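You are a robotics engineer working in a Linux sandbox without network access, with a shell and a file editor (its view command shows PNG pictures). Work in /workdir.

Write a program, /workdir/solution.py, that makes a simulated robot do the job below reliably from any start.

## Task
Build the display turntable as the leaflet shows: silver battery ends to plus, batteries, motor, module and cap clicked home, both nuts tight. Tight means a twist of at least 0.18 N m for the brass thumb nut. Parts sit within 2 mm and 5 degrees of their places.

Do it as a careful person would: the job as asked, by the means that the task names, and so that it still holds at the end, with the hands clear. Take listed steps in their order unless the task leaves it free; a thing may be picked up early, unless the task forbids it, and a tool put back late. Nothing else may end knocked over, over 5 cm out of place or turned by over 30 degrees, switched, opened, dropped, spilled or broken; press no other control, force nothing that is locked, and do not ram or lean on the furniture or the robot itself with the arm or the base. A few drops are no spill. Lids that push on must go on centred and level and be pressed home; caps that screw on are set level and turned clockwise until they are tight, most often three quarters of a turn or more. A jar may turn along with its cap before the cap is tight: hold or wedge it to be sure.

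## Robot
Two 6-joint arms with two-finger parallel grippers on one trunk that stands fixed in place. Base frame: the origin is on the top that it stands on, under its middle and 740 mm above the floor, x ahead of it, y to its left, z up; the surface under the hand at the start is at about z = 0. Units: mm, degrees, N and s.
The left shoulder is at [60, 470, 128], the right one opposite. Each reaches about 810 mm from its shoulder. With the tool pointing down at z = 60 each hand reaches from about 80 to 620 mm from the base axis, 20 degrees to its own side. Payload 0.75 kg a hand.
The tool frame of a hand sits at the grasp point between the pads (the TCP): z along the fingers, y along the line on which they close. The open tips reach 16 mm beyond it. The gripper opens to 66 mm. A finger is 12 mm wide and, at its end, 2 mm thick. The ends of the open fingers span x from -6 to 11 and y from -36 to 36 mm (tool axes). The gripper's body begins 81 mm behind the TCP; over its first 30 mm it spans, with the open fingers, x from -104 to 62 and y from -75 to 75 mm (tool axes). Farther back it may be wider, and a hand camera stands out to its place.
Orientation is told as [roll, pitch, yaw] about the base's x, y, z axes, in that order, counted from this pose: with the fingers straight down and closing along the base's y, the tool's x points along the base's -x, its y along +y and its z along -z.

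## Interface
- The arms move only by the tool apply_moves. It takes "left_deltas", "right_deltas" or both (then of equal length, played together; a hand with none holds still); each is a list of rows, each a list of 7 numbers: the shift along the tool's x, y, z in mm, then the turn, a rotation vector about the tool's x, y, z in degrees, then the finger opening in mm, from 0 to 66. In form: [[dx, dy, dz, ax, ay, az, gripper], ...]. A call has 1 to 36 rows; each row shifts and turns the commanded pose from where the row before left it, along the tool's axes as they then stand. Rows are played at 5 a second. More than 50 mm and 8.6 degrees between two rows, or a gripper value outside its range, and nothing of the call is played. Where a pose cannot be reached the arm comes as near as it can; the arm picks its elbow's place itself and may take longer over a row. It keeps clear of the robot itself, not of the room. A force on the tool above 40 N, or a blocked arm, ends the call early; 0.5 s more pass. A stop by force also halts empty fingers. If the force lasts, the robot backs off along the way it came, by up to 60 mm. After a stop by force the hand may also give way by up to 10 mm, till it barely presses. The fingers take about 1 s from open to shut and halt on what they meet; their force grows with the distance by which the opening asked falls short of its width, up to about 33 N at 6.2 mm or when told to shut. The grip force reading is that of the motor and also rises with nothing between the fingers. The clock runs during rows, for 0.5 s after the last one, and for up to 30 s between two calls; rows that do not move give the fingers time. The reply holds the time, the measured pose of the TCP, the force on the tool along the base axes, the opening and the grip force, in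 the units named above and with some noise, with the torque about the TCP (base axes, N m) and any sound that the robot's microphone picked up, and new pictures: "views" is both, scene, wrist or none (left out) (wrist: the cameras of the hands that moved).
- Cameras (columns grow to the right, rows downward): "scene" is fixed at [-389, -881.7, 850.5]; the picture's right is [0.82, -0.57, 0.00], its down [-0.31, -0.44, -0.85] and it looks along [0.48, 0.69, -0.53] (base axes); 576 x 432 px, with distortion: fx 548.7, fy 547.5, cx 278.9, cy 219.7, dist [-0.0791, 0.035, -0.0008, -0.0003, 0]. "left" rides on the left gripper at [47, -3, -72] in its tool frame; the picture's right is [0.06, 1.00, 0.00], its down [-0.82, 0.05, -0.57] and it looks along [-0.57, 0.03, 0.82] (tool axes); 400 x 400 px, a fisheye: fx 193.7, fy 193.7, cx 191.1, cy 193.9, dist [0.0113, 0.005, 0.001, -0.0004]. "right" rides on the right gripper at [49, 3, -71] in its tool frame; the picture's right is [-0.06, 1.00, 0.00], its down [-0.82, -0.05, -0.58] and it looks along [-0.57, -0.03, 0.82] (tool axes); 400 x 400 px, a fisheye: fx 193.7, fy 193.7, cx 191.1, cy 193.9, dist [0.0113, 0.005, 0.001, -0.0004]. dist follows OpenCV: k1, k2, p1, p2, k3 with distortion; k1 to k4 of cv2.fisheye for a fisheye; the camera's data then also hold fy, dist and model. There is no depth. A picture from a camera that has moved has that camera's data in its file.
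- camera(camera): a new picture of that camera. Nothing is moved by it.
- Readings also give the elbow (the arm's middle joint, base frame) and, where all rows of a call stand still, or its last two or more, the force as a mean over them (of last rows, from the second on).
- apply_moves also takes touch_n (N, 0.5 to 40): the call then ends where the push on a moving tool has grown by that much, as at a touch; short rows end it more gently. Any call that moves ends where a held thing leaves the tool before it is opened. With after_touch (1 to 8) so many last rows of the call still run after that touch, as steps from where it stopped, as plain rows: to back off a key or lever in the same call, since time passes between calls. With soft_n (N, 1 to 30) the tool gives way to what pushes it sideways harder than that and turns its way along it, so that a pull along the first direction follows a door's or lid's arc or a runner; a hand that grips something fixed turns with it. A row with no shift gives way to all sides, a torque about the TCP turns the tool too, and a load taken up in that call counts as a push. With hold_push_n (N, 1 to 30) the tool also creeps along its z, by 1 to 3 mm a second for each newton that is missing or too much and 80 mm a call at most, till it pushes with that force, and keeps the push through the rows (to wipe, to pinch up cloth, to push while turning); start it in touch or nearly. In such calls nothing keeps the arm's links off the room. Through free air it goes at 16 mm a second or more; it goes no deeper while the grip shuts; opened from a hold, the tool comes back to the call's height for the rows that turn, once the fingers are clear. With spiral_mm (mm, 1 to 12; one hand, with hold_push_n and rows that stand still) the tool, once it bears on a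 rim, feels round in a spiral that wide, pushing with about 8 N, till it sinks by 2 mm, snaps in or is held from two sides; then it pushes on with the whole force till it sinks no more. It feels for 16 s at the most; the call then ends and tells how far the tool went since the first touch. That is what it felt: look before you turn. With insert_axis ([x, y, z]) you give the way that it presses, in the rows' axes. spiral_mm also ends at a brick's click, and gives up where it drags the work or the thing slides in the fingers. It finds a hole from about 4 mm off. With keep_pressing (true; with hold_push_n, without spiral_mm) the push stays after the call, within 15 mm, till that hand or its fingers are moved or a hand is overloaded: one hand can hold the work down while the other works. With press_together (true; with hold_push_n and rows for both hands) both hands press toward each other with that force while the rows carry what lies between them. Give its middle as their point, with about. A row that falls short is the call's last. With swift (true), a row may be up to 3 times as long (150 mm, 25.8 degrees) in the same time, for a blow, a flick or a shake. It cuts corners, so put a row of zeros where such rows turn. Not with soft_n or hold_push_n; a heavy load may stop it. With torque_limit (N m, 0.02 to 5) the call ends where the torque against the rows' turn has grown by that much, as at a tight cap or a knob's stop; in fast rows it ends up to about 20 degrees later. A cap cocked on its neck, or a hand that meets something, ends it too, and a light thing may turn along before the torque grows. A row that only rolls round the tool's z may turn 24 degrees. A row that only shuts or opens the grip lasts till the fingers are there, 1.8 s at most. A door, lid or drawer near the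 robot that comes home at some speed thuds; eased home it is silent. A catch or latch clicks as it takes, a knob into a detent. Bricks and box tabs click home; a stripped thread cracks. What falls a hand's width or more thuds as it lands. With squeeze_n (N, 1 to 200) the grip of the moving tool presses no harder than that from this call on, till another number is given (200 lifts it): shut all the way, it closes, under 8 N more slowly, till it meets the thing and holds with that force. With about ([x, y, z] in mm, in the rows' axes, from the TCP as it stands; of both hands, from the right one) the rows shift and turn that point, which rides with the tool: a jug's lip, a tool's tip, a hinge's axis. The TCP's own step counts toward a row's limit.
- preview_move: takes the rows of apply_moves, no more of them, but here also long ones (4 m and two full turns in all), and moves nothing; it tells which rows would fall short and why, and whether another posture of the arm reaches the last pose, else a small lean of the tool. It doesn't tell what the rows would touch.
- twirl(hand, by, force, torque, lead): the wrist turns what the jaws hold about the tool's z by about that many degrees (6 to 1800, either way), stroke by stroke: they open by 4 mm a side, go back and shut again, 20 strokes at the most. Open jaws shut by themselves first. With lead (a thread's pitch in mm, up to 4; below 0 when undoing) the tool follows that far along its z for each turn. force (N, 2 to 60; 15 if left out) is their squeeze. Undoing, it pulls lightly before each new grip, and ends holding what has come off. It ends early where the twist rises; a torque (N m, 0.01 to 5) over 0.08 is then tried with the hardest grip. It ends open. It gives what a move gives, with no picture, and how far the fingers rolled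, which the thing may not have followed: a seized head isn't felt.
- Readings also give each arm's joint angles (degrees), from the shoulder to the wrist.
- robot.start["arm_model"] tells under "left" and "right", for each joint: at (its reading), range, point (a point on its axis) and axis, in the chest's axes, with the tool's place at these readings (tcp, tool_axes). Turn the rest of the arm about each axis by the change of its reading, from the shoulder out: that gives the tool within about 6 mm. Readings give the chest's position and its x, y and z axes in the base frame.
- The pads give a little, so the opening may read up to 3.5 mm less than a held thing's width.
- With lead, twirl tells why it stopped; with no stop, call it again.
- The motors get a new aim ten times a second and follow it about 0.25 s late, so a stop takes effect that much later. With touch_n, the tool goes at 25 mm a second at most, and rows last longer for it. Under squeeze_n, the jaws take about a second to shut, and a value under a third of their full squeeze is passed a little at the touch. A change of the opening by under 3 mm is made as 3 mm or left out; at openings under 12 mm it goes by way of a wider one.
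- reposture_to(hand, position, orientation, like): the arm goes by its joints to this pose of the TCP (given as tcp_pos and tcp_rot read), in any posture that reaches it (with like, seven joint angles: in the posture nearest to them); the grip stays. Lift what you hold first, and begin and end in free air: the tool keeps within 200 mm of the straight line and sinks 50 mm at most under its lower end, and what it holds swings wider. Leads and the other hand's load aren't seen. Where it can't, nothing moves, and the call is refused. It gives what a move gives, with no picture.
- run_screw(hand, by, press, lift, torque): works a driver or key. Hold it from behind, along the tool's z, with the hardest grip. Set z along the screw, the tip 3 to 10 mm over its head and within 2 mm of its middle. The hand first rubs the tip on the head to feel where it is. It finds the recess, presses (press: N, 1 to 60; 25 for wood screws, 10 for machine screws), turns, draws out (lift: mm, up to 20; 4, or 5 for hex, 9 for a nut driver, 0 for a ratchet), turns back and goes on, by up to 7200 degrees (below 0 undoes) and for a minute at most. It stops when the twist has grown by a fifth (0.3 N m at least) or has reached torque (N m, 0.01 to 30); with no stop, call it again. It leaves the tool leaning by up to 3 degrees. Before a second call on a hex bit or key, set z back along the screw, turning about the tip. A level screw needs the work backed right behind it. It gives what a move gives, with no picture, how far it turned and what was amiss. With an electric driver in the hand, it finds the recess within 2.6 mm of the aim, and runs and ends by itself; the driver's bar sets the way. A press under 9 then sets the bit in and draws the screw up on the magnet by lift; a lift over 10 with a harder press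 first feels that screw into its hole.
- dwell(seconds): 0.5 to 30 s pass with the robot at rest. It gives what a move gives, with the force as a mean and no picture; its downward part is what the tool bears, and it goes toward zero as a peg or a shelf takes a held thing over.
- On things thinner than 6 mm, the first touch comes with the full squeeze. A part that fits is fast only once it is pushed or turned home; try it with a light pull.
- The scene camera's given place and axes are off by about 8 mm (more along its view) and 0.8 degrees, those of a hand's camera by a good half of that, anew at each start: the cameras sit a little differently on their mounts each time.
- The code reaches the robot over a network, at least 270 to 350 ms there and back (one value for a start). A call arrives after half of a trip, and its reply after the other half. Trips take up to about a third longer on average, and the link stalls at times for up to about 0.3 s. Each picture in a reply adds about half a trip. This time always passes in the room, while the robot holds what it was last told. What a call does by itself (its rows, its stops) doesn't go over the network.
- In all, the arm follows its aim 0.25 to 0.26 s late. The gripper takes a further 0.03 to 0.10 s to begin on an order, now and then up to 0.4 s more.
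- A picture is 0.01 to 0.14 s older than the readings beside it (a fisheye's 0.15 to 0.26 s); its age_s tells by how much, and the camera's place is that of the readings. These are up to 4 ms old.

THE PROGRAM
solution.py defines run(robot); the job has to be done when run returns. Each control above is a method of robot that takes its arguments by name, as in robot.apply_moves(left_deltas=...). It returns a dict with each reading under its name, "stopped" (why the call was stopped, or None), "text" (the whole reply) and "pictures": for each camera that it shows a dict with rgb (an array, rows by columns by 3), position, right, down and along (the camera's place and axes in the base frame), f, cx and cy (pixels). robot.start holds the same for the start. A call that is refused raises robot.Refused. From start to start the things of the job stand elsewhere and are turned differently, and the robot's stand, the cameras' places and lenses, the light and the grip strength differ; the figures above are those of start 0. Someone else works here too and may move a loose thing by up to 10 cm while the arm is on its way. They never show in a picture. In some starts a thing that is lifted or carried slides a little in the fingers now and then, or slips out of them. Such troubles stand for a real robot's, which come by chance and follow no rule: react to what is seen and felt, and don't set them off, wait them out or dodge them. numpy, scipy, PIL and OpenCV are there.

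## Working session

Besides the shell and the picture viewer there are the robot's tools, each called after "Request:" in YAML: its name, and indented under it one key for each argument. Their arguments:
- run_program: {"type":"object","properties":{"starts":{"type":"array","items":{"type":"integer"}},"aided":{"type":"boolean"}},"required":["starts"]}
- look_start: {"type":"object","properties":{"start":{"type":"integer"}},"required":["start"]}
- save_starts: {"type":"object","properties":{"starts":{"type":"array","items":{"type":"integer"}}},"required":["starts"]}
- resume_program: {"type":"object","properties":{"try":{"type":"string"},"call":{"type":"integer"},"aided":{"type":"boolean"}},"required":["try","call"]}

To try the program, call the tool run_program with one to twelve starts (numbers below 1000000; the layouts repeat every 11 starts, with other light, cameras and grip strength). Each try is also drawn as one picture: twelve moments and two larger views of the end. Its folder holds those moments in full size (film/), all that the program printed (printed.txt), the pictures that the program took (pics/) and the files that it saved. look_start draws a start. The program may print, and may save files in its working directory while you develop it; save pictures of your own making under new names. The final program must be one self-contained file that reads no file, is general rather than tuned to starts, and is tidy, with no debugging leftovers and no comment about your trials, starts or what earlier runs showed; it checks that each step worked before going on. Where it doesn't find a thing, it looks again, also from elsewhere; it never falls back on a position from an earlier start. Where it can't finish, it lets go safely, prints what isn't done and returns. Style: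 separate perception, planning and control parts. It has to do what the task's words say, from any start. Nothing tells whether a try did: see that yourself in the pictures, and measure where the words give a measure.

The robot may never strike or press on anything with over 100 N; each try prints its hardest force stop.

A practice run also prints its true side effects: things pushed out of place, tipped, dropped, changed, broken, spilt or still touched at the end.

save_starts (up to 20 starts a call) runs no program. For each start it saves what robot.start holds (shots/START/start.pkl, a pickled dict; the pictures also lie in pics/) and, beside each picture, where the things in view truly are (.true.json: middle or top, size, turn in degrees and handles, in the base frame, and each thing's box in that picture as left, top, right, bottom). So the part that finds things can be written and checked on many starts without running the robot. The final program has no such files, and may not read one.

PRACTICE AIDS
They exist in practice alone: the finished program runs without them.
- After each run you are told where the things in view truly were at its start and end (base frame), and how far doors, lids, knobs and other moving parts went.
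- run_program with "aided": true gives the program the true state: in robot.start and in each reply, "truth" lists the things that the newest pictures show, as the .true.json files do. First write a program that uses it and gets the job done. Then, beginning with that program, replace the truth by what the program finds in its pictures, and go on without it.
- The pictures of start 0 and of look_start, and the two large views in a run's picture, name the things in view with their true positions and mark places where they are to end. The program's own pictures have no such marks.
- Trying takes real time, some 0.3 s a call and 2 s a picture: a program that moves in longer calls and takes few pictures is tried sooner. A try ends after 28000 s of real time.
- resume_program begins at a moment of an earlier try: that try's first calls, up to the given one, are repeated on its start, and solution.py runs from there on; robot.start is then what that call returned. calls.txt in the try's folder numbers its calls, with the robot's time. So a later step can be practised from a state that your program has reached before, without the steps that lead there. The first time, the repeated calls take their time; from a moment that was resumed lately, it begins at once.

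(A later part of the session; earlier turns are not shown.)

```bash
cd /workdir; cat src/00_head.py src/05_log.py src/10_geometry.py src/15_chain.py src/20_kit.py src/25_workplace.py
```

```text
"""Builds the display turntable.

The file has five parts: geometry, the kit and its workplace, perception, planning and control.
"""

import copy
import itertools
from contextlib import suppress
from dataclasses import dataclass
from functools import cached_property, lru_cache

import cv2
import numpy as np
from scipy.spatial.transform import Rotation


class Trouble(Exception):
    """A step did not work out."""


class Misfit(Trouble):
    """A part and its seat do not meet; the chassis may not be where it was."""


class Stopped(Trouble):
    """The robot ended a move early."""
_LOG = []


def log(*words):
    np.set_printoptions(precision=2, suppress=True, linewidth=200)
    if not _LOG:
        _LOG.append(open("out.txt", "w"))
    print(*(f"{w:.2f}" if isinstance(w, float) else w for w in words), file=_LOG[0], flush=True)
# =====================================================================================
# Geometry (mm, degrees; a pose is a 4 x 4 matrix)
# =====================================================================================

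X, Y, Z = np.eye(3)
RAD = np.pi / 180
POINTING_DOWN = np.diag([-1.0, 1.0, -1.0])


def unit(v):
    v = np.asarray(v, float)
    return v / (np.linalg.norm(v, axis=-1, keepdims=True) + 1e-12)


def length(v):
    return float(np.linalg.norm(v))


def ramp(values, none, full):
    return np.clip((values - none) / (full - none), 0, 1)


def wrap(angle, period=360.0):
    return (angle + period / 2) % period - period / 2


def turn(vector):
    """Rotation matrix of a rotation vector."""
    return cv2.Rodrigues(np.asarray(vector, float) * RAD)[0]


def turn_of(matrix):
    """Rotation vector of a rotation matrix."""
    return Rotation.from_matrix(matrix).as_rotvec(degrees=True)


def turn_between(a, b):
    """The smallest rotation that takes direction a to direction b."""
    axis = np.cross(a, b)
    if length(axis) < 1e-9:
        axis = np.cross(a, X if abs(unit(a)[0]) < 0.9 else Y)
    return turn(unit(axis) * angle_between(a, b))


def angle_between(a, b):
    return float(np.arctan2(length(np.cross(a, b)), np.dot(a, b)) / RAD)


def heading(v):
    return float(np.arctan2(v[1], v[0]) / RAD)


def pose(rotation=np.eye(3), position=(0, 0, 0)):
    matrix = np.eye(4)
    matrix[:3, :3], matrix[:3, 3] = rotation, position
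    return matrix


def shift(x, y, z):
    return pose(position=(x, y, z))


def spin(angle):
    return pose(turn(Z * angle))


def pitch(angle):
    return pose(turn(Y * angle))


def moved(frame, vector):
    return pose(frame[:3, :3], frame[:3, 3] + vector)


def inverse(frame):
    return pose(frame[:3, :3].T, -frame[:3, :3].T @ frame[:3, 3])


def carry(frame, points):
    return np.asarray(points, float) @ frame[:3, :3].T + frame[:3, 3]


def nudge(step):
    """Pose of a six-vector: a shift, then a rotation vector."""
    return pose(turn(step[3:]), step[:3])


def gap(a, b):
    """The six-vector that leads from pose a to pose b, in a's axes."""
    relative = inverse(a) @ b
    return np.r_[relative[:3, 3], turn_of(relative[:3, :3])]


def tilt_of(frame):
    return angle_between(frame[:3, 2], Z)


def levelled(frame):
    return shift(*frame[:3, 3]) @ spin(heading(frame[:3, 0]))


def circle(count):
    angles = np.arange(count) * 2 * np.pi / count
    return np.c_[np.cos(angles), np.sin(angles), np.zeros(count)]


def disc(radius):
    return np.vstack([share * radius * circle(16) for share in (0.3, 0.65, 1)])


class Solid:
    """An upright rod, a box or a ball.

    `edges` names the edges that show well in pictures: t(op), s(ide), b(ottom); with o only
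    those that lie on the outline. A solid without height is a mark on a face.
    """

    def __init__(self, kind, x, y, low, high, size, edges, clear=False):
        self.kind, self.edges, self.clear = kind, edges, clear
        self.centre = np.array([x, y, (low + high) / 2], float)
        self.half = np.array([size[0] / 2, size[1] / 2, max((high - low) / 2, 0.01)])
        self.is_mark = high == low

    def rims(self, spacing):
        """Points on the sharp edges: rows of (point, tangent, one face normal, the other)."""
        rows = []
        if self.kind == "rod":
            out = circle(int(np.clip(2 * np.pi * self.half[0] / spacing, 12, 90)))
            for letter, up in (("t", Z), ("b", -Z)):
                if letter in self.edges:
                    rows += [(self.centre + self.half * (n + up), np.cross(Z, n), up, n)
                             for n in out]
        elif self.kind == "box":
            for along, across, up in ((X, Y, Z), (Y, X, Z), (Z, X, Y)):
                reach = self.half @ along
                count = int(np.clip(2 * reach / spacing, 2, 45))
                places = np.linspace(-1, 1, count) * max(reach - 1.2, reach / 2)
                for a, b in itertools.product((1, -1), repeat=2):
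                    if ("s" if along is Z else "t" if b > 0 else "b") in self.edges:
                        start = self.centre + self.half * (a * across + b * up)
                        rows += [(start + s * along, along, b * up, a * across) for s in places]
        return np.array(rows).reshape(-1, 4, 3)

    def flanks(self, eye, spacing):
        """Points where the rounded surface turns away from the eye, in the same form."""
        to_eye, radius = eye - self.centre, self.half[0]
        if self.kind == "ball":
            sine = min(radius / length(to_eye), 0.99)
            ring = circle(32) @ turn_between(Z, to_eye).T
            out = ring * np.sqrt(1 - sine ** 2) + unit(to_eye) * sine
            return np.stack([self.centre + radius * out, np.cross(unit(to_eye), ring), out, out], 1)
        distance = length(to_eye[:2])
        if self.kind != "rod" or "s" not in self.edges or distance < 1.5 * radius:
            return np.zeros((0, 4, 3))
        count = max(2, int(2 * self.half[2] / spacing))
        heights = np.linspace(-1, 1, count)[:, None] * (self.half[2] - 0.8) * Z
        angles = heading(to_eye) * RAD + np.array([1, -1]) * np.arccos(radius / distance)
        out = np.repeat(np.c_[np.cos(angles), np.sin(angles), [0, 0]], count, axis=0)
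        points = self.centre + radius * out + np.tile(heights, (2, 1))
        return np.stack([points, np.broadcast_to(Z, out.shape), out, out], 1)

    def skin(self):
        """A few points that span the solid."""
        count = int(np.clip(self.half[0] * 0.8, 8, 32))
        if self.kind == "box":
            ring = circle(8 * (count // 8))
            ring /= abs(ring).max(1, keepdims=True)
        else:
            ring = circle(count)
        return np.vstack([self.centre + self.half * (ring + up) for up in (Z, -Z)])


def rod(diameter, low, high, at=(0, 0), edges="tsb"):
    return Solid("rod", *at, low, high, (diameter, diameter), edges)


def box(size, low, high, at=(0, 0), edges="tsb", clear=False):
    return Solid("box", *at, low, high, size, edges, clear)


class Shape:
    """A rigid set of solids.

    `grain` is the blur in mm that evens out its teeth, `swell` how much larger it may look.
    """

    def __init__(self, solids, spacing=1.5, grain=0.0, swell=0.15):
        self.solids, self.spacing, self.grain, self.swell = solids, spacing, grain, swell + 0.25 * grain
        rims = [solid.rims(spacing) for solid in solids]
        self.rims = np.concatenate(rims)
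        self.rim_owner = np.repeat(np.arange(len(solids)), [len(r) for r in rims])
        self.is_mark = np.array([s.is_mark for s in solids])
        self.outline_only = np.array(["o" in s.edges for s in solids])
        self.bodies = np.flatnonzero(~self.is_mark)
        self.centres = np.array([s.centre for s in solids])[self.bodies, None]
        self.halves = np.array([s.half for s in solids])[self.bodies, None]
        self.round_axes = np.array([[s.kind != "box", s.kind != "box", s.kind == "ball"]
                                    for s in solids])[self.bodies, None]
        self.opaque = np.array([not s.clear for s in solids])[self.bodies, None]
        self.skin = np.vstack([solids[k].skin() for k in self.bodies])

    def contour(self, eye):
        """Edge points seen from the eye: points, tangents, outward directions, solids."""
        front = np.einsum("nfk,nk->nf", self.rims[:, 2:], eye - self.rims[:, 0]) > 0
        seen = np.where(self.outline_only[self.rim_owner], front[:, 0] ^ front[:, 1],
                        front[:, 0] | (front[:, 1] & ~self.is_mark[self.rim_owner]))
        flanks = [solid.flanks(eye, self.spacing) for solid in self.solids]
        rows = np.concatenate([self.rims[seen]] + flanks)
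        owner = np.r_[self.rim_owner[seen],
                      np.repeat(np.arange(len(flanks)), [len(f) for f in flanks])]
        entry = self.entries(eye, rows[:, 0], 0.3)
        entry[self.bodies[:, None] == owner] = np.inf
        free = entry.min(0) > 1 - 2.0 / np.linalg.norm(rows[:, 0] - eye, axis=1)
        rows, owner = rows[free], owner[free]
        outward = rows[:, 3] + rows[:, 2] * ~self.is_mark[owner, None]
        return rows[:, 0], rows[:, 1], outward, owner

    def entries(self, eye, points, margin=0.0):
        """For each body, the share of the way from the eye to each point where it is met."""
        half = self.halves + margin
        start, way = (eye - self.centres) / half, (points - eye) / half
        way = np.where(abs(way) < 1e-9, 1e-9, way)
        one, other = (-1 - start) / way, (1 - start) / way
        enter, leave = np.minimum(one, other).max(-1), np.maximum(one, other).min(-1)
        start, way = start * self.round_axes, way * self.round_axes
        a, b = (way * way).sum(-1) + 1e-12, (way * start).sum(-1)
        root = np.sqrt(np.maximum(b * b - a * ((start * start).sum(-1) - 1), 0))
        enter, leave = np.maximum(enter, (-b - root) / a), np.minimum(leave, (root - b) / a)
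        return np.where((leave > enter) & (leave > 0) & self.opaque, enter, np.inf)

    def hides(self, eye, points, margin):
        entry = self.entries(eye, points, margin).min(0)
        return entry < 1 - 2.0 * margin / np.linalg.norm(points - eye, axis=1)

    def distance(self, points):
        """Signed distance of each point from the shape."""
        offset = abs(points - self.centres)
        radial = np.linalg.norm(offset * self.round_axes, axis=-1, keepdims=True)
        excess = np.where(self.round_axes, [0, -1e3, -1e3] + radial, offset) - self.halves
        outside = np.linalg.norm(np.maximum(excess, 0), axis=-1)
        return (outside + np.minimum(excess.max(-1), 0)).min(0)


class LaidShape:
    """A shape laid on its side: its z points along x, at that height over the ground."""

    def __init__(self, shape, height):
        self.shape, self.grain, self.swell = shape, shape.grain, shape.swell
        self.frame = shift(0, 0, height) @ pitch(90)
        self.back = inverse(self.frame)
        self.skin = carry(self.frame, shape.skin)

    def contour(self, eye):
        points, tangents, outward, owner = self.shape.contour(carry(self.back, eye))
        axes = self.frame[:3, :3].T
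        return carry(self.frame, points), tangents @ axes, outward @ axes, owner

    def hides(self, eye, points, margin):
        return self.shape.hides(carry(self.back, eye), carry(self.back, points), margin)

    def distance(self, points):
        return self.shape.distance(carry(self.back, points))


class Fingers:
    """The two wedge-shaped fingers, in the tool's frame."""

    # Cross-sections: z, least and greatest x, and inner and outer y beyond half the opening.
    SECTIONS = np.array([[16.0, -1.6, 8.6, -0.1, 1.5],
                         [-24.0, -16.7, 16.2, 4.2, 19.5],
                         [-48.0, -23.0, 29.0, 3.5, 27.0],
                         [-70.0, -24.0, 29.0, 3.0, 29.0]])
    TIP_Z = 16.0
    PAD = np.array([1.5, 0.0, 12.0])  # the point between them that takes a part's middle
    TIP = np.array([3.5, 0.0, TIP_Z])  # the point with which they press when shut
    grain, swell = 0.0, 0.001

    def __init__(self, opening):
        self.opening = opening

    def section(self, z):
        table = self.SECTIONS[::-1]
        low_x, high_x, inner, outer = (np.interp(z, table[:, 0], table[:, k]) for k in range(1, 5))
        return low_x, high_x, inner + self.opening / 2, outer + self.opening / 2

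    def hides(self, eye, points, margin):
        z = np.r_[np.arange(16.0 + margin / 2, -24, -1.5), np.arange(-24.0, -70, -1.5)][:, None]
        low_x, high_x, inner, outer = self.section(z)
        way = points - eye
        share = (z - eye[2]) / np.where(abs(way[:, 2]) < 1e-6, 1e-6, way[:, 2])
        x, y = eye[0] + share * way[:, 0], abs(eye[1] + share * way[:, 1])
        grow = margin * np.clip(share, 0.4, 1)
        inside = (x > low_x - grow) & (x < high_x + grow) & (y > inner - grow) & (y < outer + grow)
        return (inside & (share > 0) & (share < 1)).any(0)

    def contour(self, eye):
        """The outline of the fingers' ends, in the form that Shape.contour gives."""
        rows = []
        for side in (1, -1):
            corners = np.array([(x, side * y, z) for z in self.SECTIONS[:2, 0]
                                for x in self.section(z)[:2] for y in self.section(z)[2:]])
            seen = corners - eye
            hull = cv2.convexHull(np.float32(seen[:, :2] / seen[:, 2:]), returnPoints=False).ravel()
            for a, b in zip(hull, np.roll(hull, 1)):
                edge = corners[b] - corners[a]
                if min(a, b) < 4 and length(edge) > 5:
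                    shares = np.linspace(0.1, 0.9 if length(edge) < 20 else 0.8, 14)
                    points = corners[a] + (shares if a < 4 else 1 - shares)[:, None] * edge
                    rows += [(p, unit(edge), p - corners.mean(0)) for p in points]
        rows = np.array(rows)
        return rows[:, 0], rows[:, 1], rows[:, 2], np.zeros(len(rows), int)

    def surface(self):
        """Points on the fingers, for clearance checks."""
        points = []
        for z in np.r_[np.arange(16.0, -10, -4), np.arange(-14.0, -71, -7)]:
            low_x, high_x, inner, outer = self.section(z)
            xs, ys = (np.linspace(a, b, int((b - a) / 7) + 2)
                      for a, b in ((min(low_x, -5), high_x), (inner, outer)))
            points += [(x, side * y, z) for side in (1, -1) for x in xs for y in ys
                       if x in xs[[0, -1]] or y in ys[[0, -1]]]
        return np.array(points)
JOINTS = [0, 1, 3, 4, 5, 6]


class Chain:
    """An arm's kinematics."""

    WAIST_FRICTION = 0.23  # degrees

    def __init__(self, start, side):
        model = start["arm_model"][side]
        chest = np.array(start["chest position"], float)
        self.rest = np.array(model["at"], float)[JOINTS]
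        self.limits = np.array(model["range"], float)[JOINTS]
        self.points = np.array(model["point"], float)[JOINTS] + chest
        self.axes = unit(np.array(model["axis"], float)[JOINTS])
        self.tool = pose(Rotation.from_matrix(np.array(model["tool_axes"]).T).as_matrix(),
< truncated lines 373-410 >
... upward + np.outer((70, -70), axes[1])

    def stretch(self, frame):
        """The share of its full length that the arm needs for that pose."""
        return length(carry(frame, self.wrist) - self.shoulder) / self.span

    def inverse(self, frame, seed=None):
        """Joint angles for a pose, or None if it is out of reach."""
        if self.stretch(frame) > 0.998:
            return None
        joints = self._seed(frame) if seed is None else np.array(seed, float)
        for _ in range(25):
            jacobian, tool = self.jacobian(joints)
            error = np.r_[frame[:3, 3] - tool[:3, 3], turn_of(frame[:3, :3] @ tool[:3, :3].T)]
            if abs(error).max() < 2e-3:
                joints[5] = wrap(joints[5]) if seed is None else joints[5]
                return joints
            step = np.linalg.lstsq(jacobian, error, rcond=None)[0]
            joints = joints + step * min(1.0, 25 / abs(step).max())
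        return None

    def refine(self, frame, joints):
        """Joint angles for a pose that these ones nearly give."""
        exact = self.inverse(frame, joints)
        return joints if exact is None else exact

    def dead_band(self, joints):
        """How far the motors' aims lead joints that rest: the middle of that band, and half its width."""
        axes, points, _ = self.links(joints)
        elbow, wrist = np.cross(points[[2, 4]] - self.shoulder, -Z) @ axes[1]
        return (np.array([0, -wrist / 400, (elbow - wrist) / 450, 0, 0, 0]),
                np.array([self.WAIST_FRICTION, 0.11 + wrist / 830, 0.36, 0, 0, 0.18]))

    def holding(self, joints, motion=0.0):
        """The motors' aim that holds these joint angles, or brings the joints there by that motion."""
        sag, friction = self.dead_band(joints)
        return joints + sag + friction * np.clip(motion / 0.1, -1, 1)

    def _seed(self, frame):
        bearing = heading(carry(frame, self.wrist) - self.shoulder)
        joints = np.array([bearing * self.axes[0, 2], 15.0, 85.0, 0.0, 80.0, 0.0])
        axes, _, tool = self.links(joints)
        level = turn_between(frame[:3, 2], tool[:3, 2]) @ frame[:3, 0]
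        joints[5] = np.arctan2(np.cross(tool[:3, 0], level) @ axes[5], tool[:3, 0] @ level) / RAD
        return joints
# =====================================================================================
# The kit: its parts, their places as the leaflet shows them, and the workplace
# =====================================================================================

BOARD_TOP = 10.0
BOARD_SIZE = np.array([300.0, 800.0])
DECK = 19.0
POST_TOP = 68.0
STUD_TOP = 83.0
STUDS = [(-58.0, 78.0), (58.0, -78.0)]
HOLDERS = [(18.0, 61.1), (-20.0, 61.1)]
SOCKET = (54.0, 19.8)
MOTOR_RING = (-36.2, -10.0)
SHAFTS = {"white": (-28.45, -40.05, 39.0), "yellow": (-1.0, -54.55, 44.0),
          "blue": (18.0, -30.0, 49.0), "red": (0.0, 0.0, 54.0)}
PIN_LENGTH = 16.0


def chassis_shape():
    paint = DECK + 0.15
    solids = [box((150.3, 190.4), 13, 18.2, edges="tsbo"),
              box((22.6, 36.3), paint, paint, SOCKET, "t"),
              box((18.6, 32.3), paint, paint, SOCKET, "t"),
              rod(8.9, paint, paint, (SOCKET[0], SOCKET[1] - 8.1), "t"),
              rod(32, DECK, DECK + 8.3, MOTOR_RING, "")]
    for x, y in HOLDERS:
        solids += [box((8.7, 8.7), paint, paint, (x, 26.6), "t"),
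                   box((12.8, 52), DECK, 22.6, (x, y), "")]
        solids += [box((14.6, 3), DECK, 35, (x, y + end), "tso") for end in (27.8, -27.8)]
        solids += [box((21, 6.3), DECK, 30.2, (x, y + end), "") for end in (18, -18)]
    for x, y, top in SHAFTS.values():
        solids += [rod(8.8, DECK, top, (x, y)), rod(4, top, top + PIN_LENGTH, (x, y), "")]
    for x, y in itertools.product((58, -58), (78, -78)):
        solids.append(rod(11.75, DECK, POST_TOP, (x, y), "ts"))
    solids += [rod(6, POST_TOP, STUD_TOP, at, "") for at in STUDS]
    return Shape(solids, spacing=2.5, swell=0.001)


CHASSIS = chassis_shape()

PLATE_TOP = POST_TOP + 4
SEATS = 51.3 * circle(12)[[3, 7, 11], :2]
PLATE_HOLES = [(78.0, 58.0), (-78.0, -58.0)]


def plate_shape():
    solids = [box((190, 150), 0, 3, edges="tbo", clear=True), rod(40, 3, 14.5, edges="tb"),
              rod(16, 14.5, 14.5, edges="t")]
    solids += [rod(19.6, 3, 6, at, "t") for at in SEATS] + [rod(14, 6, 6, at, "t") for at in SEATS]
    return Shape(solids, spacing=2.5)


def ring(radius, height):
    return radius * circle(8) + height * Z


@dataclass(frozen=True, eq=False)
class Kind:
    """A kind of part. Its frame stands at the middle of its underside."""
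    name: str
    shape: Shape
    spots: dict           # points of it by their paint; it is searched for by the first paint
    patch: float          # radius of the patch of that paint
    width: float          # between the jaws
    tips: float           # height of the fingertips when it is gripped
    guide: float          # height over its seat at which it meets what it goes on
    overhang: float = 0   # how much higher than that the shaft stands which it goes over
    length: float = 0     # along x, if it is long and so has only four sides to be gripped by
    symmetry: int = 24    # in so many turns it fits its seat
    crown: tuple = None   # where it is pressed, if it has to click home
    marks: Shape = None   # what shows more sharply between the jaws than its outline
    post: Shape = None    # what it goes on, in its seat's frame, if that has to be sighted by itself

    @property
    def paint(self):
        return next(iter(self.spots))

    @property
    def patch_middle(self):
        return np.mean(self.spots[self.paint], 0)

    @property
    def clicks(self):
        return self.crown is not None

    @property
    def is_round(self):
        return self.symmetry > 1

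    @property
    def grip_turns(self):
        return 4 if self.length else 24

    @property
    def radius(self):
        return np.linalg.norm(self.shape.skin[:, :2], axis=1).max()

    @property
    def is_large(self):
        return self.radius > 50

    @property
    def viewing_distance(self):
        return 120 if self.is_large else 70

    @property
    def height(self):
        return self.shape.skin[:, 2].max()

    def tolerates(self, error):
        """Whether it counts as seated if pictures show it off its seat by that six-vector."""
        across, along, angle = {"ball": (5, 5, 180), "nut": (3.5, 10, 15)}.get(self.name, (2.5, 3, 6))
        turned = tilt_of(nudge(error)) if self.is_round else length(error[3:])
        return abs(error[:2]).max() < across and abs(error[2]) < along and turned < angle

    def tipped(self, tilt, yaw):
        """Its pose on the ground with its middle over the origin, its side at that yaw tipped toward x."""
        frame = pitch(tilt) @ spin(-yaw) @ shift(0, 0, -self.height / 2)
        return moved(frame, -carry(frame, self.shape.skin)[:, 2].min() * Z)

    def face(self, closing):
        """The normal of the faces on which jaws bear that close along about that direction of its frame."""
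        return unit(closing * (abs(closing) == abs(closing).max() if self.length else X + Y))

    def span(self, grip):
        """Its width between the jaws of a hand at that pose in its frame."""
        return self.length if self.length and abs(grip[0, 1]) > 0.7 else self.width


def gear(paint, diameter, name):
    bore = rod(4.2, 14, 14, edges="t")
    shape = Shape([rod(diameter, 0, 3.8, edges="tbo"), rod(13, 3.8, 14, edges="t"), bore], grain=1.0)
    return Kind(name, shape, {paint: ring(16, 3.8)}, 24, 13, 5.5, PIN_LENGTH,
                marks=Shape([rod(13, 3.8, 14, edges=""), bore], spacing=0.6))


RED_SHAFT = [rod(13.6, 3.6, 31, edges="ts"), rod(11, 31, 48.7, edges=""), rod(5, 48.7, 58, edges="ts")]
SQUARE_SHAFT = Shape([box((8.8, 8.8), 31, 48.7, edges="ts"), RED_SHAFT[-1]])
STUD = Shape([rod(11.75, POST_TOP - PLATE_TOP, POST_TOP - PLATE_TOP, edges="t"),
              rod(6, 0, STUD_TOP - PLATE_TOP, edges="ts")], spacing=0.6)
SQUARE_HOLE = Shape([rod(34.3, 5, 16.5, edges=""), box((10.1, 10.1), 16.5, 16.5, edges="t")], spacing=0.6)

BATTERY = Kind(
    "battery", LaidShape(Shape([rod(14, -24.3, 8.8), rod(14, 8.8, 24.4, edges="ts")]), 7),
    {"green": [(-18, 0, 7), (-8, 0, 7), (2, 0, 7)], "pale": [(15, 0, 7), (19, 0, 7)]},
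    10, 14, 3.6, 8, length=49.5, symmetry=1, crown=(0, 0, 14))
MODULE = Kind(
    "module", Shape([box((31.7, 17.7), 0, 14.6), rod(9.9, 14.6, 17.5, (8, 0), "t")]),
    {"teal": [(x, y, 12) for x in (-10, -3) for y in (-4, 4)], "pale": [(8, 0, 17.5)]},
    13, 18, 4.5, 7, length=32, symmetry=1, crown=(-7, 0, 14.6))
MOTOR = Kind(
    "motor", Shape([rod(24.6, 0, 18), rod(14.2, 18, 25, edges="t")]),
    {"yellow": ring(3.5, 25), "pale": ring(10, 18)}, 7, 25, 12, 9, crown=(0, 0, 25))
WHITE = gear("pale", 47.8, "white gear")
YELLOW = gear("yellow", 47.5, "yellow gear")
BLUE = gear("blue", 49.35, "blue gear")
RED = Kind(
    "red gear", Shape([rod(56.6, 0, 3.6, edges="tbo"), *RED_SHAFT], grain=0.5),
    {"red": ring(19, 3.6)}, 28, 14, 15, PIN_LENGTH, marks=Shape(RED_SHAFT[1:], spacing=0.6))
PLATE = Kind(
    "top plate", plate_shape(), {"black": ring(14, 14.5)}, 20, 40, 4.5, 15,
    overhang=29, symmetry=1)
NUT = Kind(
    "nut", Shape([rod(25.5, 4.2, 13), rod(6.6, 13, 13, edges="t"), rod(14, 0, 4.2, edges="")]),
    {"yellow": ring(8, 13)}, 13, 26, 4.0, STUD_TOP - PLATE_TOP, post=STUD)
BALL = Kind(
    "ball", Shape([Solid("ball", 0, 0, 1.75, 12.25, (10.5, 10.5), "")]),
    {"pale": ring(2, 7)}, 5.5, 14, 3.8, 4)
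PLATTER = Kind(
    "platter", Shape([rod(139.7, 0, 5, edges="tbo"), rod(131.8, 5, 5, edges="t"),
                      rod(119.6, 5, 5, edges="t"), rod(34.3, 5, 16.5, edges="t"),
                      SQUARE_HOLE.solids[1]], spacing=2.0),
    {"black": ring(42, 5), "pale": ring(63, 5)}, 60, 34, 6.5, 18, overhang=9, symmetry=4)
CAP = Kind("cap", Shape([rod(21, 0, 13.5)]), {"pale": ring(5, 13.5)}, 11, 22, 4.0, 10,
           crown=(0, 0, 13.5))

PLATE_SEAT = shift(0, 0, PLATE_TOP - 3) @ spin(-90)
LEAFLET = [
    *((BATTERY, shift(x, y, 23.2) @ spin(-90)) for x, y in HOLDERS),
    (MODULE, shift(*SOCKET, DECK) @ spin(-90)),
    (MOTOR, shift(*MOTOR_RING, DECK)),
    *((kind, shift(x, y, top + 1))
      for kind, (x, y, top) in zip((WHITE, YELLOW, BLUE, RED), SHAFTS.values())),
    (PLATE, PLATE_SEAT),
    *((NUT, shift(x, y, PLATE_TOP)) for x, y in STUDS),
    *((BALL, PLATE_SEAT @ shift(x, y, 3)) for x, y in SEATS),
    (PLATTER, shift(0, 0, PLATE_TOP + 14)),
    (CAP, shift(0, 0, PLATE_TOP + 30.5)),
]
MAT = Shape([box(BOARD_SIZE, 0, BOARD_TOP)])
LEAFLET_STAND = Shape([box((100, 440), -60, 330, (50, 0))])
STAND_PLACE = shift(170, 0, 0) @ pitch(31)  # from the mat's middle
WALL = 640.0                                # to the left of the mat's middle
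MAST = Shape([rod(90, 0, 600)])
PEDESTAL = Shape([rod(206, 0, 80), rod(70, 80, 150)])
ROBOT_BODY = [(MAST, np.eye(4)), (PEDESTAL, shift(60, 470, 0)), (PEDESTAL, shift(60, -470, 0))]
GROUND_DOUBT = 2.5


@dataclass(eq=False)
class Part:
    kind: Kind
    pose: np.ndarray
    score: float = 1.0

    @property
    def position(self):
        return self.pose[:3, 3]

    @property
    def middle(self):
        return carry(self.pose, self.kind.patch_middle)

    @property
    def has_tumbled(self):
        return tilt_of(self.pose) > 65

    def overlaps(self, other):
        return length((self.middle - other.middle)[:2]) < max(self.kind.patch, other.kind.patch, 9) + 3


class Workplace:
    """Where everything is, as last seen."""

    def __init__(self, chassis):
        self.chassis = self.mat = chassis
        self.loose, self.built = [], []
        self.mishaps = []  # poses of a hand at which a grip has failed

    def move_chassis(self, chassis):
        for part in self.built:
            part.pose = chassis @ inverse(self.chassis) @ part.pose
        self.chassis = chassis

    def note(self, parts):
        """Takes in new sightings, in place of what was thought to lie there."""
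        self.loose = [old for old in self.loose if not any(map(old.overlaps, parts))] + parts

    def add_built(self, part):
        self.built.append(part)
        self.loose = [other for other in self.loose
                      if self.needed(other.kind) and length(other.position - part.position) > 10]

    def forget(self, part):
        self.loose = [other for other in self.loose if other is not part]

    def needed(self, kind):
        """How many parts of a kind are still to be fitted."""
        return sum(k is kind for k, _ in LEAFLET) - sum(part.kind is kind for part in self.built)

    def candidates(self, kind):
        """The best sightings of a kind, as many as are needed."""
        parts = [part for part in self.loose if part.kind is kind]
        return sorted(parts, key=lambda part: -part.score)[:self.needed(kind)]

    def floor(self, points):
        on_mat = (abs(carry(inverse(self.mat), points)[..., :2]) < BOARD_SIZE / 2).all(-1)
        return BOARD_TOP * on_mat

    def from_wall(self, points):
        return WALL - carry(inverse(self.mat), points)[..., 1]

    def could_lie_at(self, point):
        """Whether a point is on the open bench, off the leaflet and the robot's own feet."""
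        x, y, _ = carry(inverse(self.mat), point)
        on_bench = 40 < point[0] and x < 330 and -560 < y < WALL - 15
        on_leaflet = x > 162 and abs(y) < 228
        on_robot = any(shape.distance(carry(inverse(frame), [point * (X + Y)])) < 4 for shape, frame in ROBOT_BODY)
        return on_bench and not on_leaflet and not on_robot

    def assembly(self):
        return [(CHASSIS, self.chassis)] + [(part.kind.shape, part.pose) for part in self.built]

    def landmark(self):
        """What shows best where the chassis stands: the uppermost large thing of the assembly."""
        return [(shape, frame) for shape, frame in self.assembly() if shape.skin[:, 0].max() > 50][-1]

    def furniture(self):
        return [(LEAFLET_STAND, self.mat @ STAND_PLACE), *ROBOT_BODY]

    def room(self, points, but=None):
        """How far each point is from the nearest thing, up to 40 mm."""
        distance = np.minimum(self.from_wall(points), 40.0)
        loose = [(part.kind.shape, part.pose) for part in self.loose if part is not but]
        for shape, frame in self.assembly() + self.furniture() + loose:
            local = carry(inverse(frame), points)
            near = ((local > shape.skin.min(0) - 40) & (local < shape.skin.max(0) + 40)).all(1)
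            if near.any():
                distance[near] = np.minimum(distance[near], shape.distance(local[near]))
        return distance

    def from_ground(self, points):
        local = carry(inverse(self.mat), points)
        return np.minimum(local[:, 2], MAT.distance(local))

    def distance(self, points, but=None):
        """How far each point is from the nearest thing or the ground."""
        return np.minimum(self.room(points, but), self.from_ground(points + GROUND_DOUBT * Z))
```

```bash
cd /workdir; cat src/30_perception.py
```

```text
# =====================================================================================
# Perception
# =====================================================================================

# Hues as log(red / green) + i log(blue / green), counted from the mat's; with the least
# share of its full hue at which a paint is taken for itself.
GREY, WOOD = 0.09 - 0.09j, 0.29 - 0.42j
HUES = {"green": (-0.43 - 0.44j, 0.25), "teal": (-0.7 - 0.04j, 0.22), "blue": (-0.29 + 0.44j, 0.3),
        "red": (1.0 - 0.18j, 0.3), "yellow": (0.3 - 1.1j, 0.55)}


def camera_pose(shot):
    axes = np.array([shot["right"], shot["down"], shot["along"]], float).T
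    return pose(Rotation.from_matrix(axes).as_matrix(), shot["position"])


class Picture:
    """A picture of a hand's fisheye camera, with where the hand was."""

    def __init__(self, shot, joints, opening, calibration):
        self.rgb = np.asarray(shot["rgb"])
        self.focal = np.array([shot["f"], shot.get("fy", shot["f"])])
        self.middle = np.array([shot["cx"], shot["cy"]])
        self.bend = np.r_[np.asarray(shot["dist"], float)[3::-1], 1.0]
        self.joints, self.fingers, self._slopes = joints, Fingers(opening), {}
        self.calibration = calibration
        self.locate(calibration)

    def locate(self, calibration):
        self.hand = calibration.hand(self.joints)
        self.camera = self.hand @ calibration.mount
        self.eye = self.camera[:3, 3]

    def from_hand(self):
        """The same picture in the hand's own frame."""
        view = copy.copy(self)
        view.hand, view.camera = np.eye(4), inverse(self.hand) @ self.camera
        view.eye = view.camera[:3, 3]
        return view

    def pixels(self, points):
        """Pixels of points that are given in the camera's frame."""
        radius = np.hypot(points[..., 0], points[..., 1])
        angle = np.arctan2(radius, points[..., 2])
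        scale = angle * np.polyval(self.bend, angle ** 2) / np.maximum(radius, 1e-9)
        return self.middle + self.focal * points[..., :2] * scale[..., None]

    def project(self, points):
        return self.pixels(carry(inverse(self.camera), points))

    def rays(self, pixels):
        flat = (np.asarray(pixels, float) - self.middle) / self.focal
        bent = angle = np.linalg.norm(flat, axis=-1, keepdims=True)
        for _ in range(5):
            angle = bent / np.polyval(self.bend, angle ** 2)
        rays = np.concatenate([unit(flat) * np.sin(angle), np.cos(angle)], -1)
        return rays @ self.camera[:3, :3].T

    def at_height(self, pixels, height):
        rays = self.rays(pixels)
        return self.eye + rays * (height - self.eye[2]) / np.minimum(rays[..., 2:], -1e-3)

    def in_frame(self, pixels):
        size = np.array(self.rgb.shape[1::-1])
        inside = ((pixels > 3) & (pixels < size - 4)).all(-1) & (pixels[..., 1] < 0.85 * size[1])
        return inside & (np.linalg.norm(pixels - self.middle, axis=-1) < 200)

    @cached_property
    def clear(self):
        """One where the picture shows the scene, and not the fingers or the lens's rim."""
        grid = np.stack(np.meshgrid(np.arange(1, 400, 4), np.arange(1, 400, 4)), -1) + 0.5
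        far = self.eye + 500 * self.rays(grid.reshape(-1, 2))
        back = inverse(self.hand)
        hidden = self.fingers.hides(carry(back, self.eye), carry(back, far), 4.0)
        clear = self.in_frame(grid) & ~hidden.reshape(grid.shape[:2])
        return cv2.resize(np.uint8(clear), self.rgb.shape[1::-1], interpolation=cv2.INTER_NEAREST)

    def plan(self, centre, size, height, scale):
        """A grid on a level plane, with rows along x, and its pixels."""
        axes = [centre[k] + (np.arange(int(size[k] / scale)) + 0.5) * scale - size[k] / 2
                for k in range(2)]
        points = np.stack([*np.meshgrid(*axes, indexing="ij"),
                           np.full((len(axes[0]), len(axes[1])), float(height))], -1)
        return points, np.float32(self.project(points))

    def paint(self, name, pixels):
        """How much these pixels, given in rows, look like a paint: from 0 to 1."""
        rgb = cv2.remap(self.rgb, np.float32(pixels), None, cv2.INTER_LINEAR).astype(np.float32)
        tone = np.log(rgb + 4) - np.float32(self.calibration.mat_tone)
        hue = (tone[..., 0] - tone[..., 1]) + 1j * (tone[..., 2] - tone[..., 1])
        if name in HUES:
            full, least = HUES[name]
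            share = (hue - GREY) / (full - GREY) * (1 + 0.5 * ramp(np.median(rgb, -1), 215, 245))
            unclipped = ramp(rgb.min(-1), 228, 205)
            return ramp(share.real, least, least + 0.15) * ramp(abs(np.angle(share)), 0.52, 0.32) * unclipped
        share = hue / WOOD
        grey = ramp(share.real, 0.07, 0.18) * ramp(share.real, 0.8, 0.5) * ramp(abs(share.imag), 0.3, 0.18)
        if name == "black":
            return grey * ramp(tone.mean(-1), 0.0, -0.3) * ramp(share.imag, -0.03, 0.05)
        return np.maximum(grey * ramp(tone.mean(-1), -1.0, -0.65), ramp(rgb.min(-1), 215, 240))

    def grey(self, points):
        return cv2.remap(self.rgb, np.float32(self.project(points))[None], None, cv2.INTER_LINEAR).mean(-1)

    def shows(self, pixels):
        return cv2.remap(self.clear, np.float32(pixels), None, cv2.INTER_NEAREST) > 0

    def slopes(self, blur):
        """Gradients of the linear light, and the gain that turns them into grey levels."""
        if blur not in self._slopes:
            light = cv2.GaussianBlur((self.rgb.astype(np.float32) / 255) ** 2.2, (0, 0), blur)
            level = cv2.GaussianBlur(light, (0, 0), 1.0).mean(2) + 0.005
            self._slopes[blur] = (cv2.Scharr(light, -1, 1, 0) / 32, cv2.Scharr(light, -1, 0, 1) / 32,
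                                  255 / 2.2 * level ** (1 / 2.2 - 1) * np.hypot(1, blur - 0.5))
        return self._slopes[blur]

    def edges_near(self, pixels, normals, reach, blur):
        """For each pixel, how far along its normal an edge lies, and how sure that is."""
        steps = np.arange(-int(5 * max(reach, 1)), int(5 * max(reach, 1)) + 1) * 0.5
        line = np.float32(pixels[:, None] + steps[:, None] * normals[:, None])
        dx, dy, gain = (cv2.remap(layer, line, None, cv2.INTER_CUBIC) for layer in self.slopes(blur))
        nx, ny = np.float32(normals[:, None, :1]), np.float32(normals[:, None, 1:])
        across = np.linalg.norm(dx * nx + dy * ny, axis=2)
        along = np.linalg.norm(dy * nx - dx * ny, axis=2)
        before, here, after = across[:, :-2], across[:, 1:-1], across[:, 2:]
        peak = (here > before) & (here >= after)
        place = steps[1:-1] + peak * 0.25 * (before - after) / np.minimum(
            before - 2 * here + after, -1e-9)
        strength = np.maximum(((across - 1.5 * along) * gain)[:, 1:-1] - 2, 0)
        weight = peak * strength / (strength + 6) * np.exp(-0.5 * (place / reach) ** 2)
        total = weight.sum(1)
        return (weight * place).sum(1) / (total + 1e-9), total / (total + 0.2)


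@dataclass
class Fit:
    """A shape's pose as found in pictures."""
    pose: np.ndarray
    score: float
    information: np.ndarray
    points: int


def visible_contour(shape, frame, picture, hiders):
    """The edge points of a shape at that pose which the picture can show."""
    contour = shape.contour(carry(inverse(frame), picture.eye))
    points = carry(frame, contour[0])
    seen = picture.in_frame(picture.project(points))
    if not isinstance(shape, Fingers):
        for hider, place in [(picture.fingers, picture.hand), *hiders]:
            back = inverse(place)
            seen[seen] = ~hider.hides(carry(back, picture.eye), carry(back, points[seen]), 1.2)
    return [column[seen] for column in contour]


def edge_equations(contour, frame, picture, reach, grain=0.0):
    """Offsets of the picture's edges from the contour, their weights and their Jacobian.

    Its columns are the pose's six-vector, and a swelling of the outline by light and shade.
    """
    points, tangents, outward = contour[:3]
    to_camera = inverse(picture.camera) @ frame
    local = carry(to_camera, points)
    pixels = picture.pixels(local)
    slopes = np.stack([picture.pixels(local + 0.1 * axis) - pixels
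                       for axis in to_camera[:3, :3].T], -1) * 10
    along = unit(np.einsum("nij,nj->ni", slopes, tangents))
    normals = np.c_[-along[:, 1], along[:, 0]]
    blur = max(0.5, round(2 * grain * picture.focal[0] / length(local.mean(0))) / 2)
    offsets, weights = picture.edges_near(pixels, normals, reach, blur)
    pull = np.einsum("ni,nij->nj", normals, slopes)
    swell = np.linalg.norm(pull, axis=1) * np.sign((pull * outward).sum(1))
    return offsets, weights, np.c_[pull, np.cross(points, pull) * RAD, swell]


def fit_shape(shape, guess, pictures, spread, reaches=(3, 2, 1.4, 1, 0.8), hiders=(), start=None,
              pivot=None):
    """Moves a shape from a guess onto the edges in the pictures.

    `spread` is how far the guess may be off, along and about its own axes or those of a pivot.
    """
    frame = guess if start is None else start
    offset = np.eye(4) if pivot is None else inverse(pivot) @ guess
    to_pivot = np.kron(np.eye(2), offset[:3, :3])
    to_pivot[:3, 3:] = np.cross(offset[:3, 3], offset[:3, :3].T).T * RAD
    prior = to_pivot.T / np.square(spread, dtype=float) @ to_pivot
    information, found = np.zeros((6, 6)), np.zeros(0)
    for reach in reaches:
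        contours = [(visible_contour(shape, frame, p, hiders), p) for p in pictures]
        contours = [(contour, p) for contour, p in contours if len(contour[0]) > 5]
        if not contours:
            return Fit(frame, 0.0, np.zeros((6, 6)), 0)
        for _ in range(2):
            offsets, found, jacobian = map(np.concatenate, zip(
                *(edge_equations(contour, frame, p, reach, shape.grain) for contour, p in contours)))
            weighted = jacobian.T * found / max(reach, 1) ** 2
            normal = weighted @ jacobian
            weighted = weighted[:6] - np.outer(normal[6, :6], weighted[6]) / (normal[6, 6] + shape.swell ** -2)
            information = weighted @ jacobian[:, :6]
            back = np.kron(np.eye(2), frame[:3, :3].T @ guess[:3, :3])
            step = np.linalg.solve(information + back @ prior @ back.T,
                                   weighted @ offsets - back @ prior @ gap(guess, frame))
            frame = frame @ nudge(step)
    return Fit(frame, float(found.mean()), information, len(found))


def chassis_guesses(picture):
    """Rough poses of the chassis: a dark deck in a pale surround, with a teal socket."""
    scale = 2.5
    points, pixels = picture.plan((350, 20), (560, 760), DECK, scale)
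    rgb, clear = cv2.remap(picture.rgb, pixels, None, cv2.INTER_LINEAR), picture.shows(pixels)
    if clear.sum() < 2000:
        return []
    tone = np.log(rgb.astype(np.float32) + 8)
    bright = tone.mean(2)
    dark = np.clip((np.percentile(bright[clear], 70) - 0.22 - bright) / 0.15, -1, 1) * clear
    teal = tone[..., 1] - tone[..., 0]
    teal = cv2.GaussianBlur(np.clip((teal - cv2.medianBlur(np.uint8(np.clip(
        teal * 100 + 128, 0, 255)), 15) / np.float32(100) + 1.28) / 0.15, 0, 1) * clear, (0, 0), 3)
    grid = np.stack(np.meshgrid(*[(np.arange(121) - 60) * scale] * 2, indexing="ij"), -1)
    guesses = []
    for yaw in range(0, 360, 8):
        local = grid @ turn(Z * yaw)[:2, :2]
        beyond = (abs(local) - (75, 95)).max(-1)
        deck = np.float32((beyond < 0) & (beyond > -35)) - ((beyond > 0) & (beyond < 25))
        socket = np.float32((abs(local - (53, 19.5)) < (12, 18)).all(-1))
        score = (cv2.filter2D(np.float32(dark), -1, deck / abs(deck).sum())
                 + 2 * cv2.filter2D(np.float32(teal), -1, socket / socket.sum()))
        best = np.unravel_index(score.argmax(), score.shape)
        guesses.append((score[best], shift(*points[best][:2], 0) @ spin(yaw)))
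    return [guess for _, guess in sorted(guesses, key=lambda item: -item[0])[:4]]


def search_chassis(picture, guesses):
    """The best fit of the chassis from rough guesses, or None."""
    fits = []
    for guess in guesses:
        for step in ((0, 0), (8, 0), (-8, 0), (0, 8), (0, -8)):
            fits.append(fit_shape(CHASSIS, guess @ shift(*step, 0), [picture], (30, 30, 10, 4, 4, 8),
                                  (7, 5, 4, 3, 2, 1.4, 1, 0.8)))
            if fits[-1].score > 0.62 and fits[-1].points > 250:
                return fits[-1]
    best = max(fits, key=lambda fit: fit.score * (fit.points > 250), default=None)
    return best if best and best.score > 0.5 and best.points > 250 else None


def commonest_tone(tones):
    hues = tones - tones.mean(1, keepdims=True)
    usual = np.median(hues, 0)
    for spread in (0.1, 0.05, 0.03, 0.03):
        weights = np.exp(-0.5 * np.square((hues - usual) / spread).sum(1)) + 1e-12
        usual = weights @ hues / weights.sum()
    return weights @ tones / weights.sum()


class Calibration:
    """What an arm's readings are off by, learnt from pictures of the chassis and the fingers.

    The unknowns are the six joints' zeros, the camera's seat, and the chassis's x, y and yaw.
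    """

    SPREAD = np.array([0.01, 1.0, 1.0, 3, 3, 3, 4, 4, 4, 0.4, 0.4, 0.4, 1e3, 1e3, 1e2])

    def __init__(self, chain, mount):
        self.chain, self.given_mount = chain, mount
        self.chassis_views, self.finger_views, self.mat_samples = [], [], []
        self.mat_tone = None
        self.adopt(np.zeros(15))

    def adopt(self, values):
        self.values = values
        self.zeros = values[:6]
        self.mount = self.given_mount @ nudge(values[6:12])
        self.chassis = shift(values[12], values[13], 0) @ spin(values[14])

    def hand(self, joints):
        return self.chain.forward(joints + self.zeros)

    @staticmethod
    def _whitener(fit, noise):
        """Weights for a fit's six-vector, given noise that the picture knows nothing of."""
        cover = np.linalg.inv(fit.information + 1e-6 * np.eye(6)) + np.diag(np.square(noise))
        return np.linalg.cholesky(np.linalg.inv(cover)).T

    def add_chassis(self, picture, fit):
        if not self.chassis_views:
            self.adopt(np.r_[self.values[:12], fit.pose[:2, 3], heading(fit.pose[:3, 0])])
        self.chassis_views.append((picture.joints, inverse(picture.camera) @ fit.pose,
                                   self._whitener(fit, [0.2] * 3 + [0.06] * 3)))
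        grid = itertools.product(np.linspace(-140, 140, 29), np.linspace(-300, 300, 61), [BOARD_TOP])
        around = [point for point in grid if abs(point[0]) > 90 or abs(point[1]) > 110]
        pixels = np.float32(picture.project(carry(fit.pose, around))[None])
        colours = cv2.remap(picture.rgb, pixels, None, cv2.INTER_LINEAR)[picture.shows(pixels)]
        self.mat_samples.append(np.log(colours + 4.0))
        self.mat_tone = commonest_tone(np.vstack(self.mat_samples))

    def add_fingers(self, picture, fit):
        self.finger_views.append((inverse(picture.camera) @ fit.pose,
                                  self._whitener(fit, [0.3] * 3 + [0.3] * 3)))

    def solve(self):
        def residuals(values):
            self.adopt(values)
            parts = [values / self.SPREAD]
            for joints, seen, weights in self.chassis_views:
                parts.append(weights @ gap(self.hand(joints) @ self.mount @ seen, self.chassis))
            for seen, weights in self.finger_views:
                parts.append(weights @ gap(self.mount @ seen, np.eye(4)))
            return np.concatenate(parts)

        values = self.values
        for round_ in range(4):
            errors = residuals(values)
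            slopes = np.stack([residuals(values + 1e-3 * way) - errors
                               for way in np.eye(len(values))], 1) / 1e-3
            weights = np.ones(len(errors))
            for _ in range(4 if round_ else 1):
                step = -np.linalg.solve(slopes.T * weights @ slopes, slopes.T * weights @ errors)
                weights[len(values):] = 1 / (1 + ((errors + slopes @ step)[len(values):] / 3) ** 2)
            values = values + step
        self.adopt(values)


def find_fingers(picture):
    """Where the fingers truly are before the camera, or None."""
    starts = [picture.hand @ shift(x, y, 0) for x in (0, 4, -4) for y in (0, 4, -4)]
    fits = [fit_shape(picture.fingers, picture.hand, [picture], (5, 5, 5, 0.5, 0.5, 0.5),
                      (6, 4, 3, 2, 1.4, 1), start=start) for start in starts]
    best = max(fits, key=lambda fit: fit.score)
    return best if best.score > 0.5 else None
```

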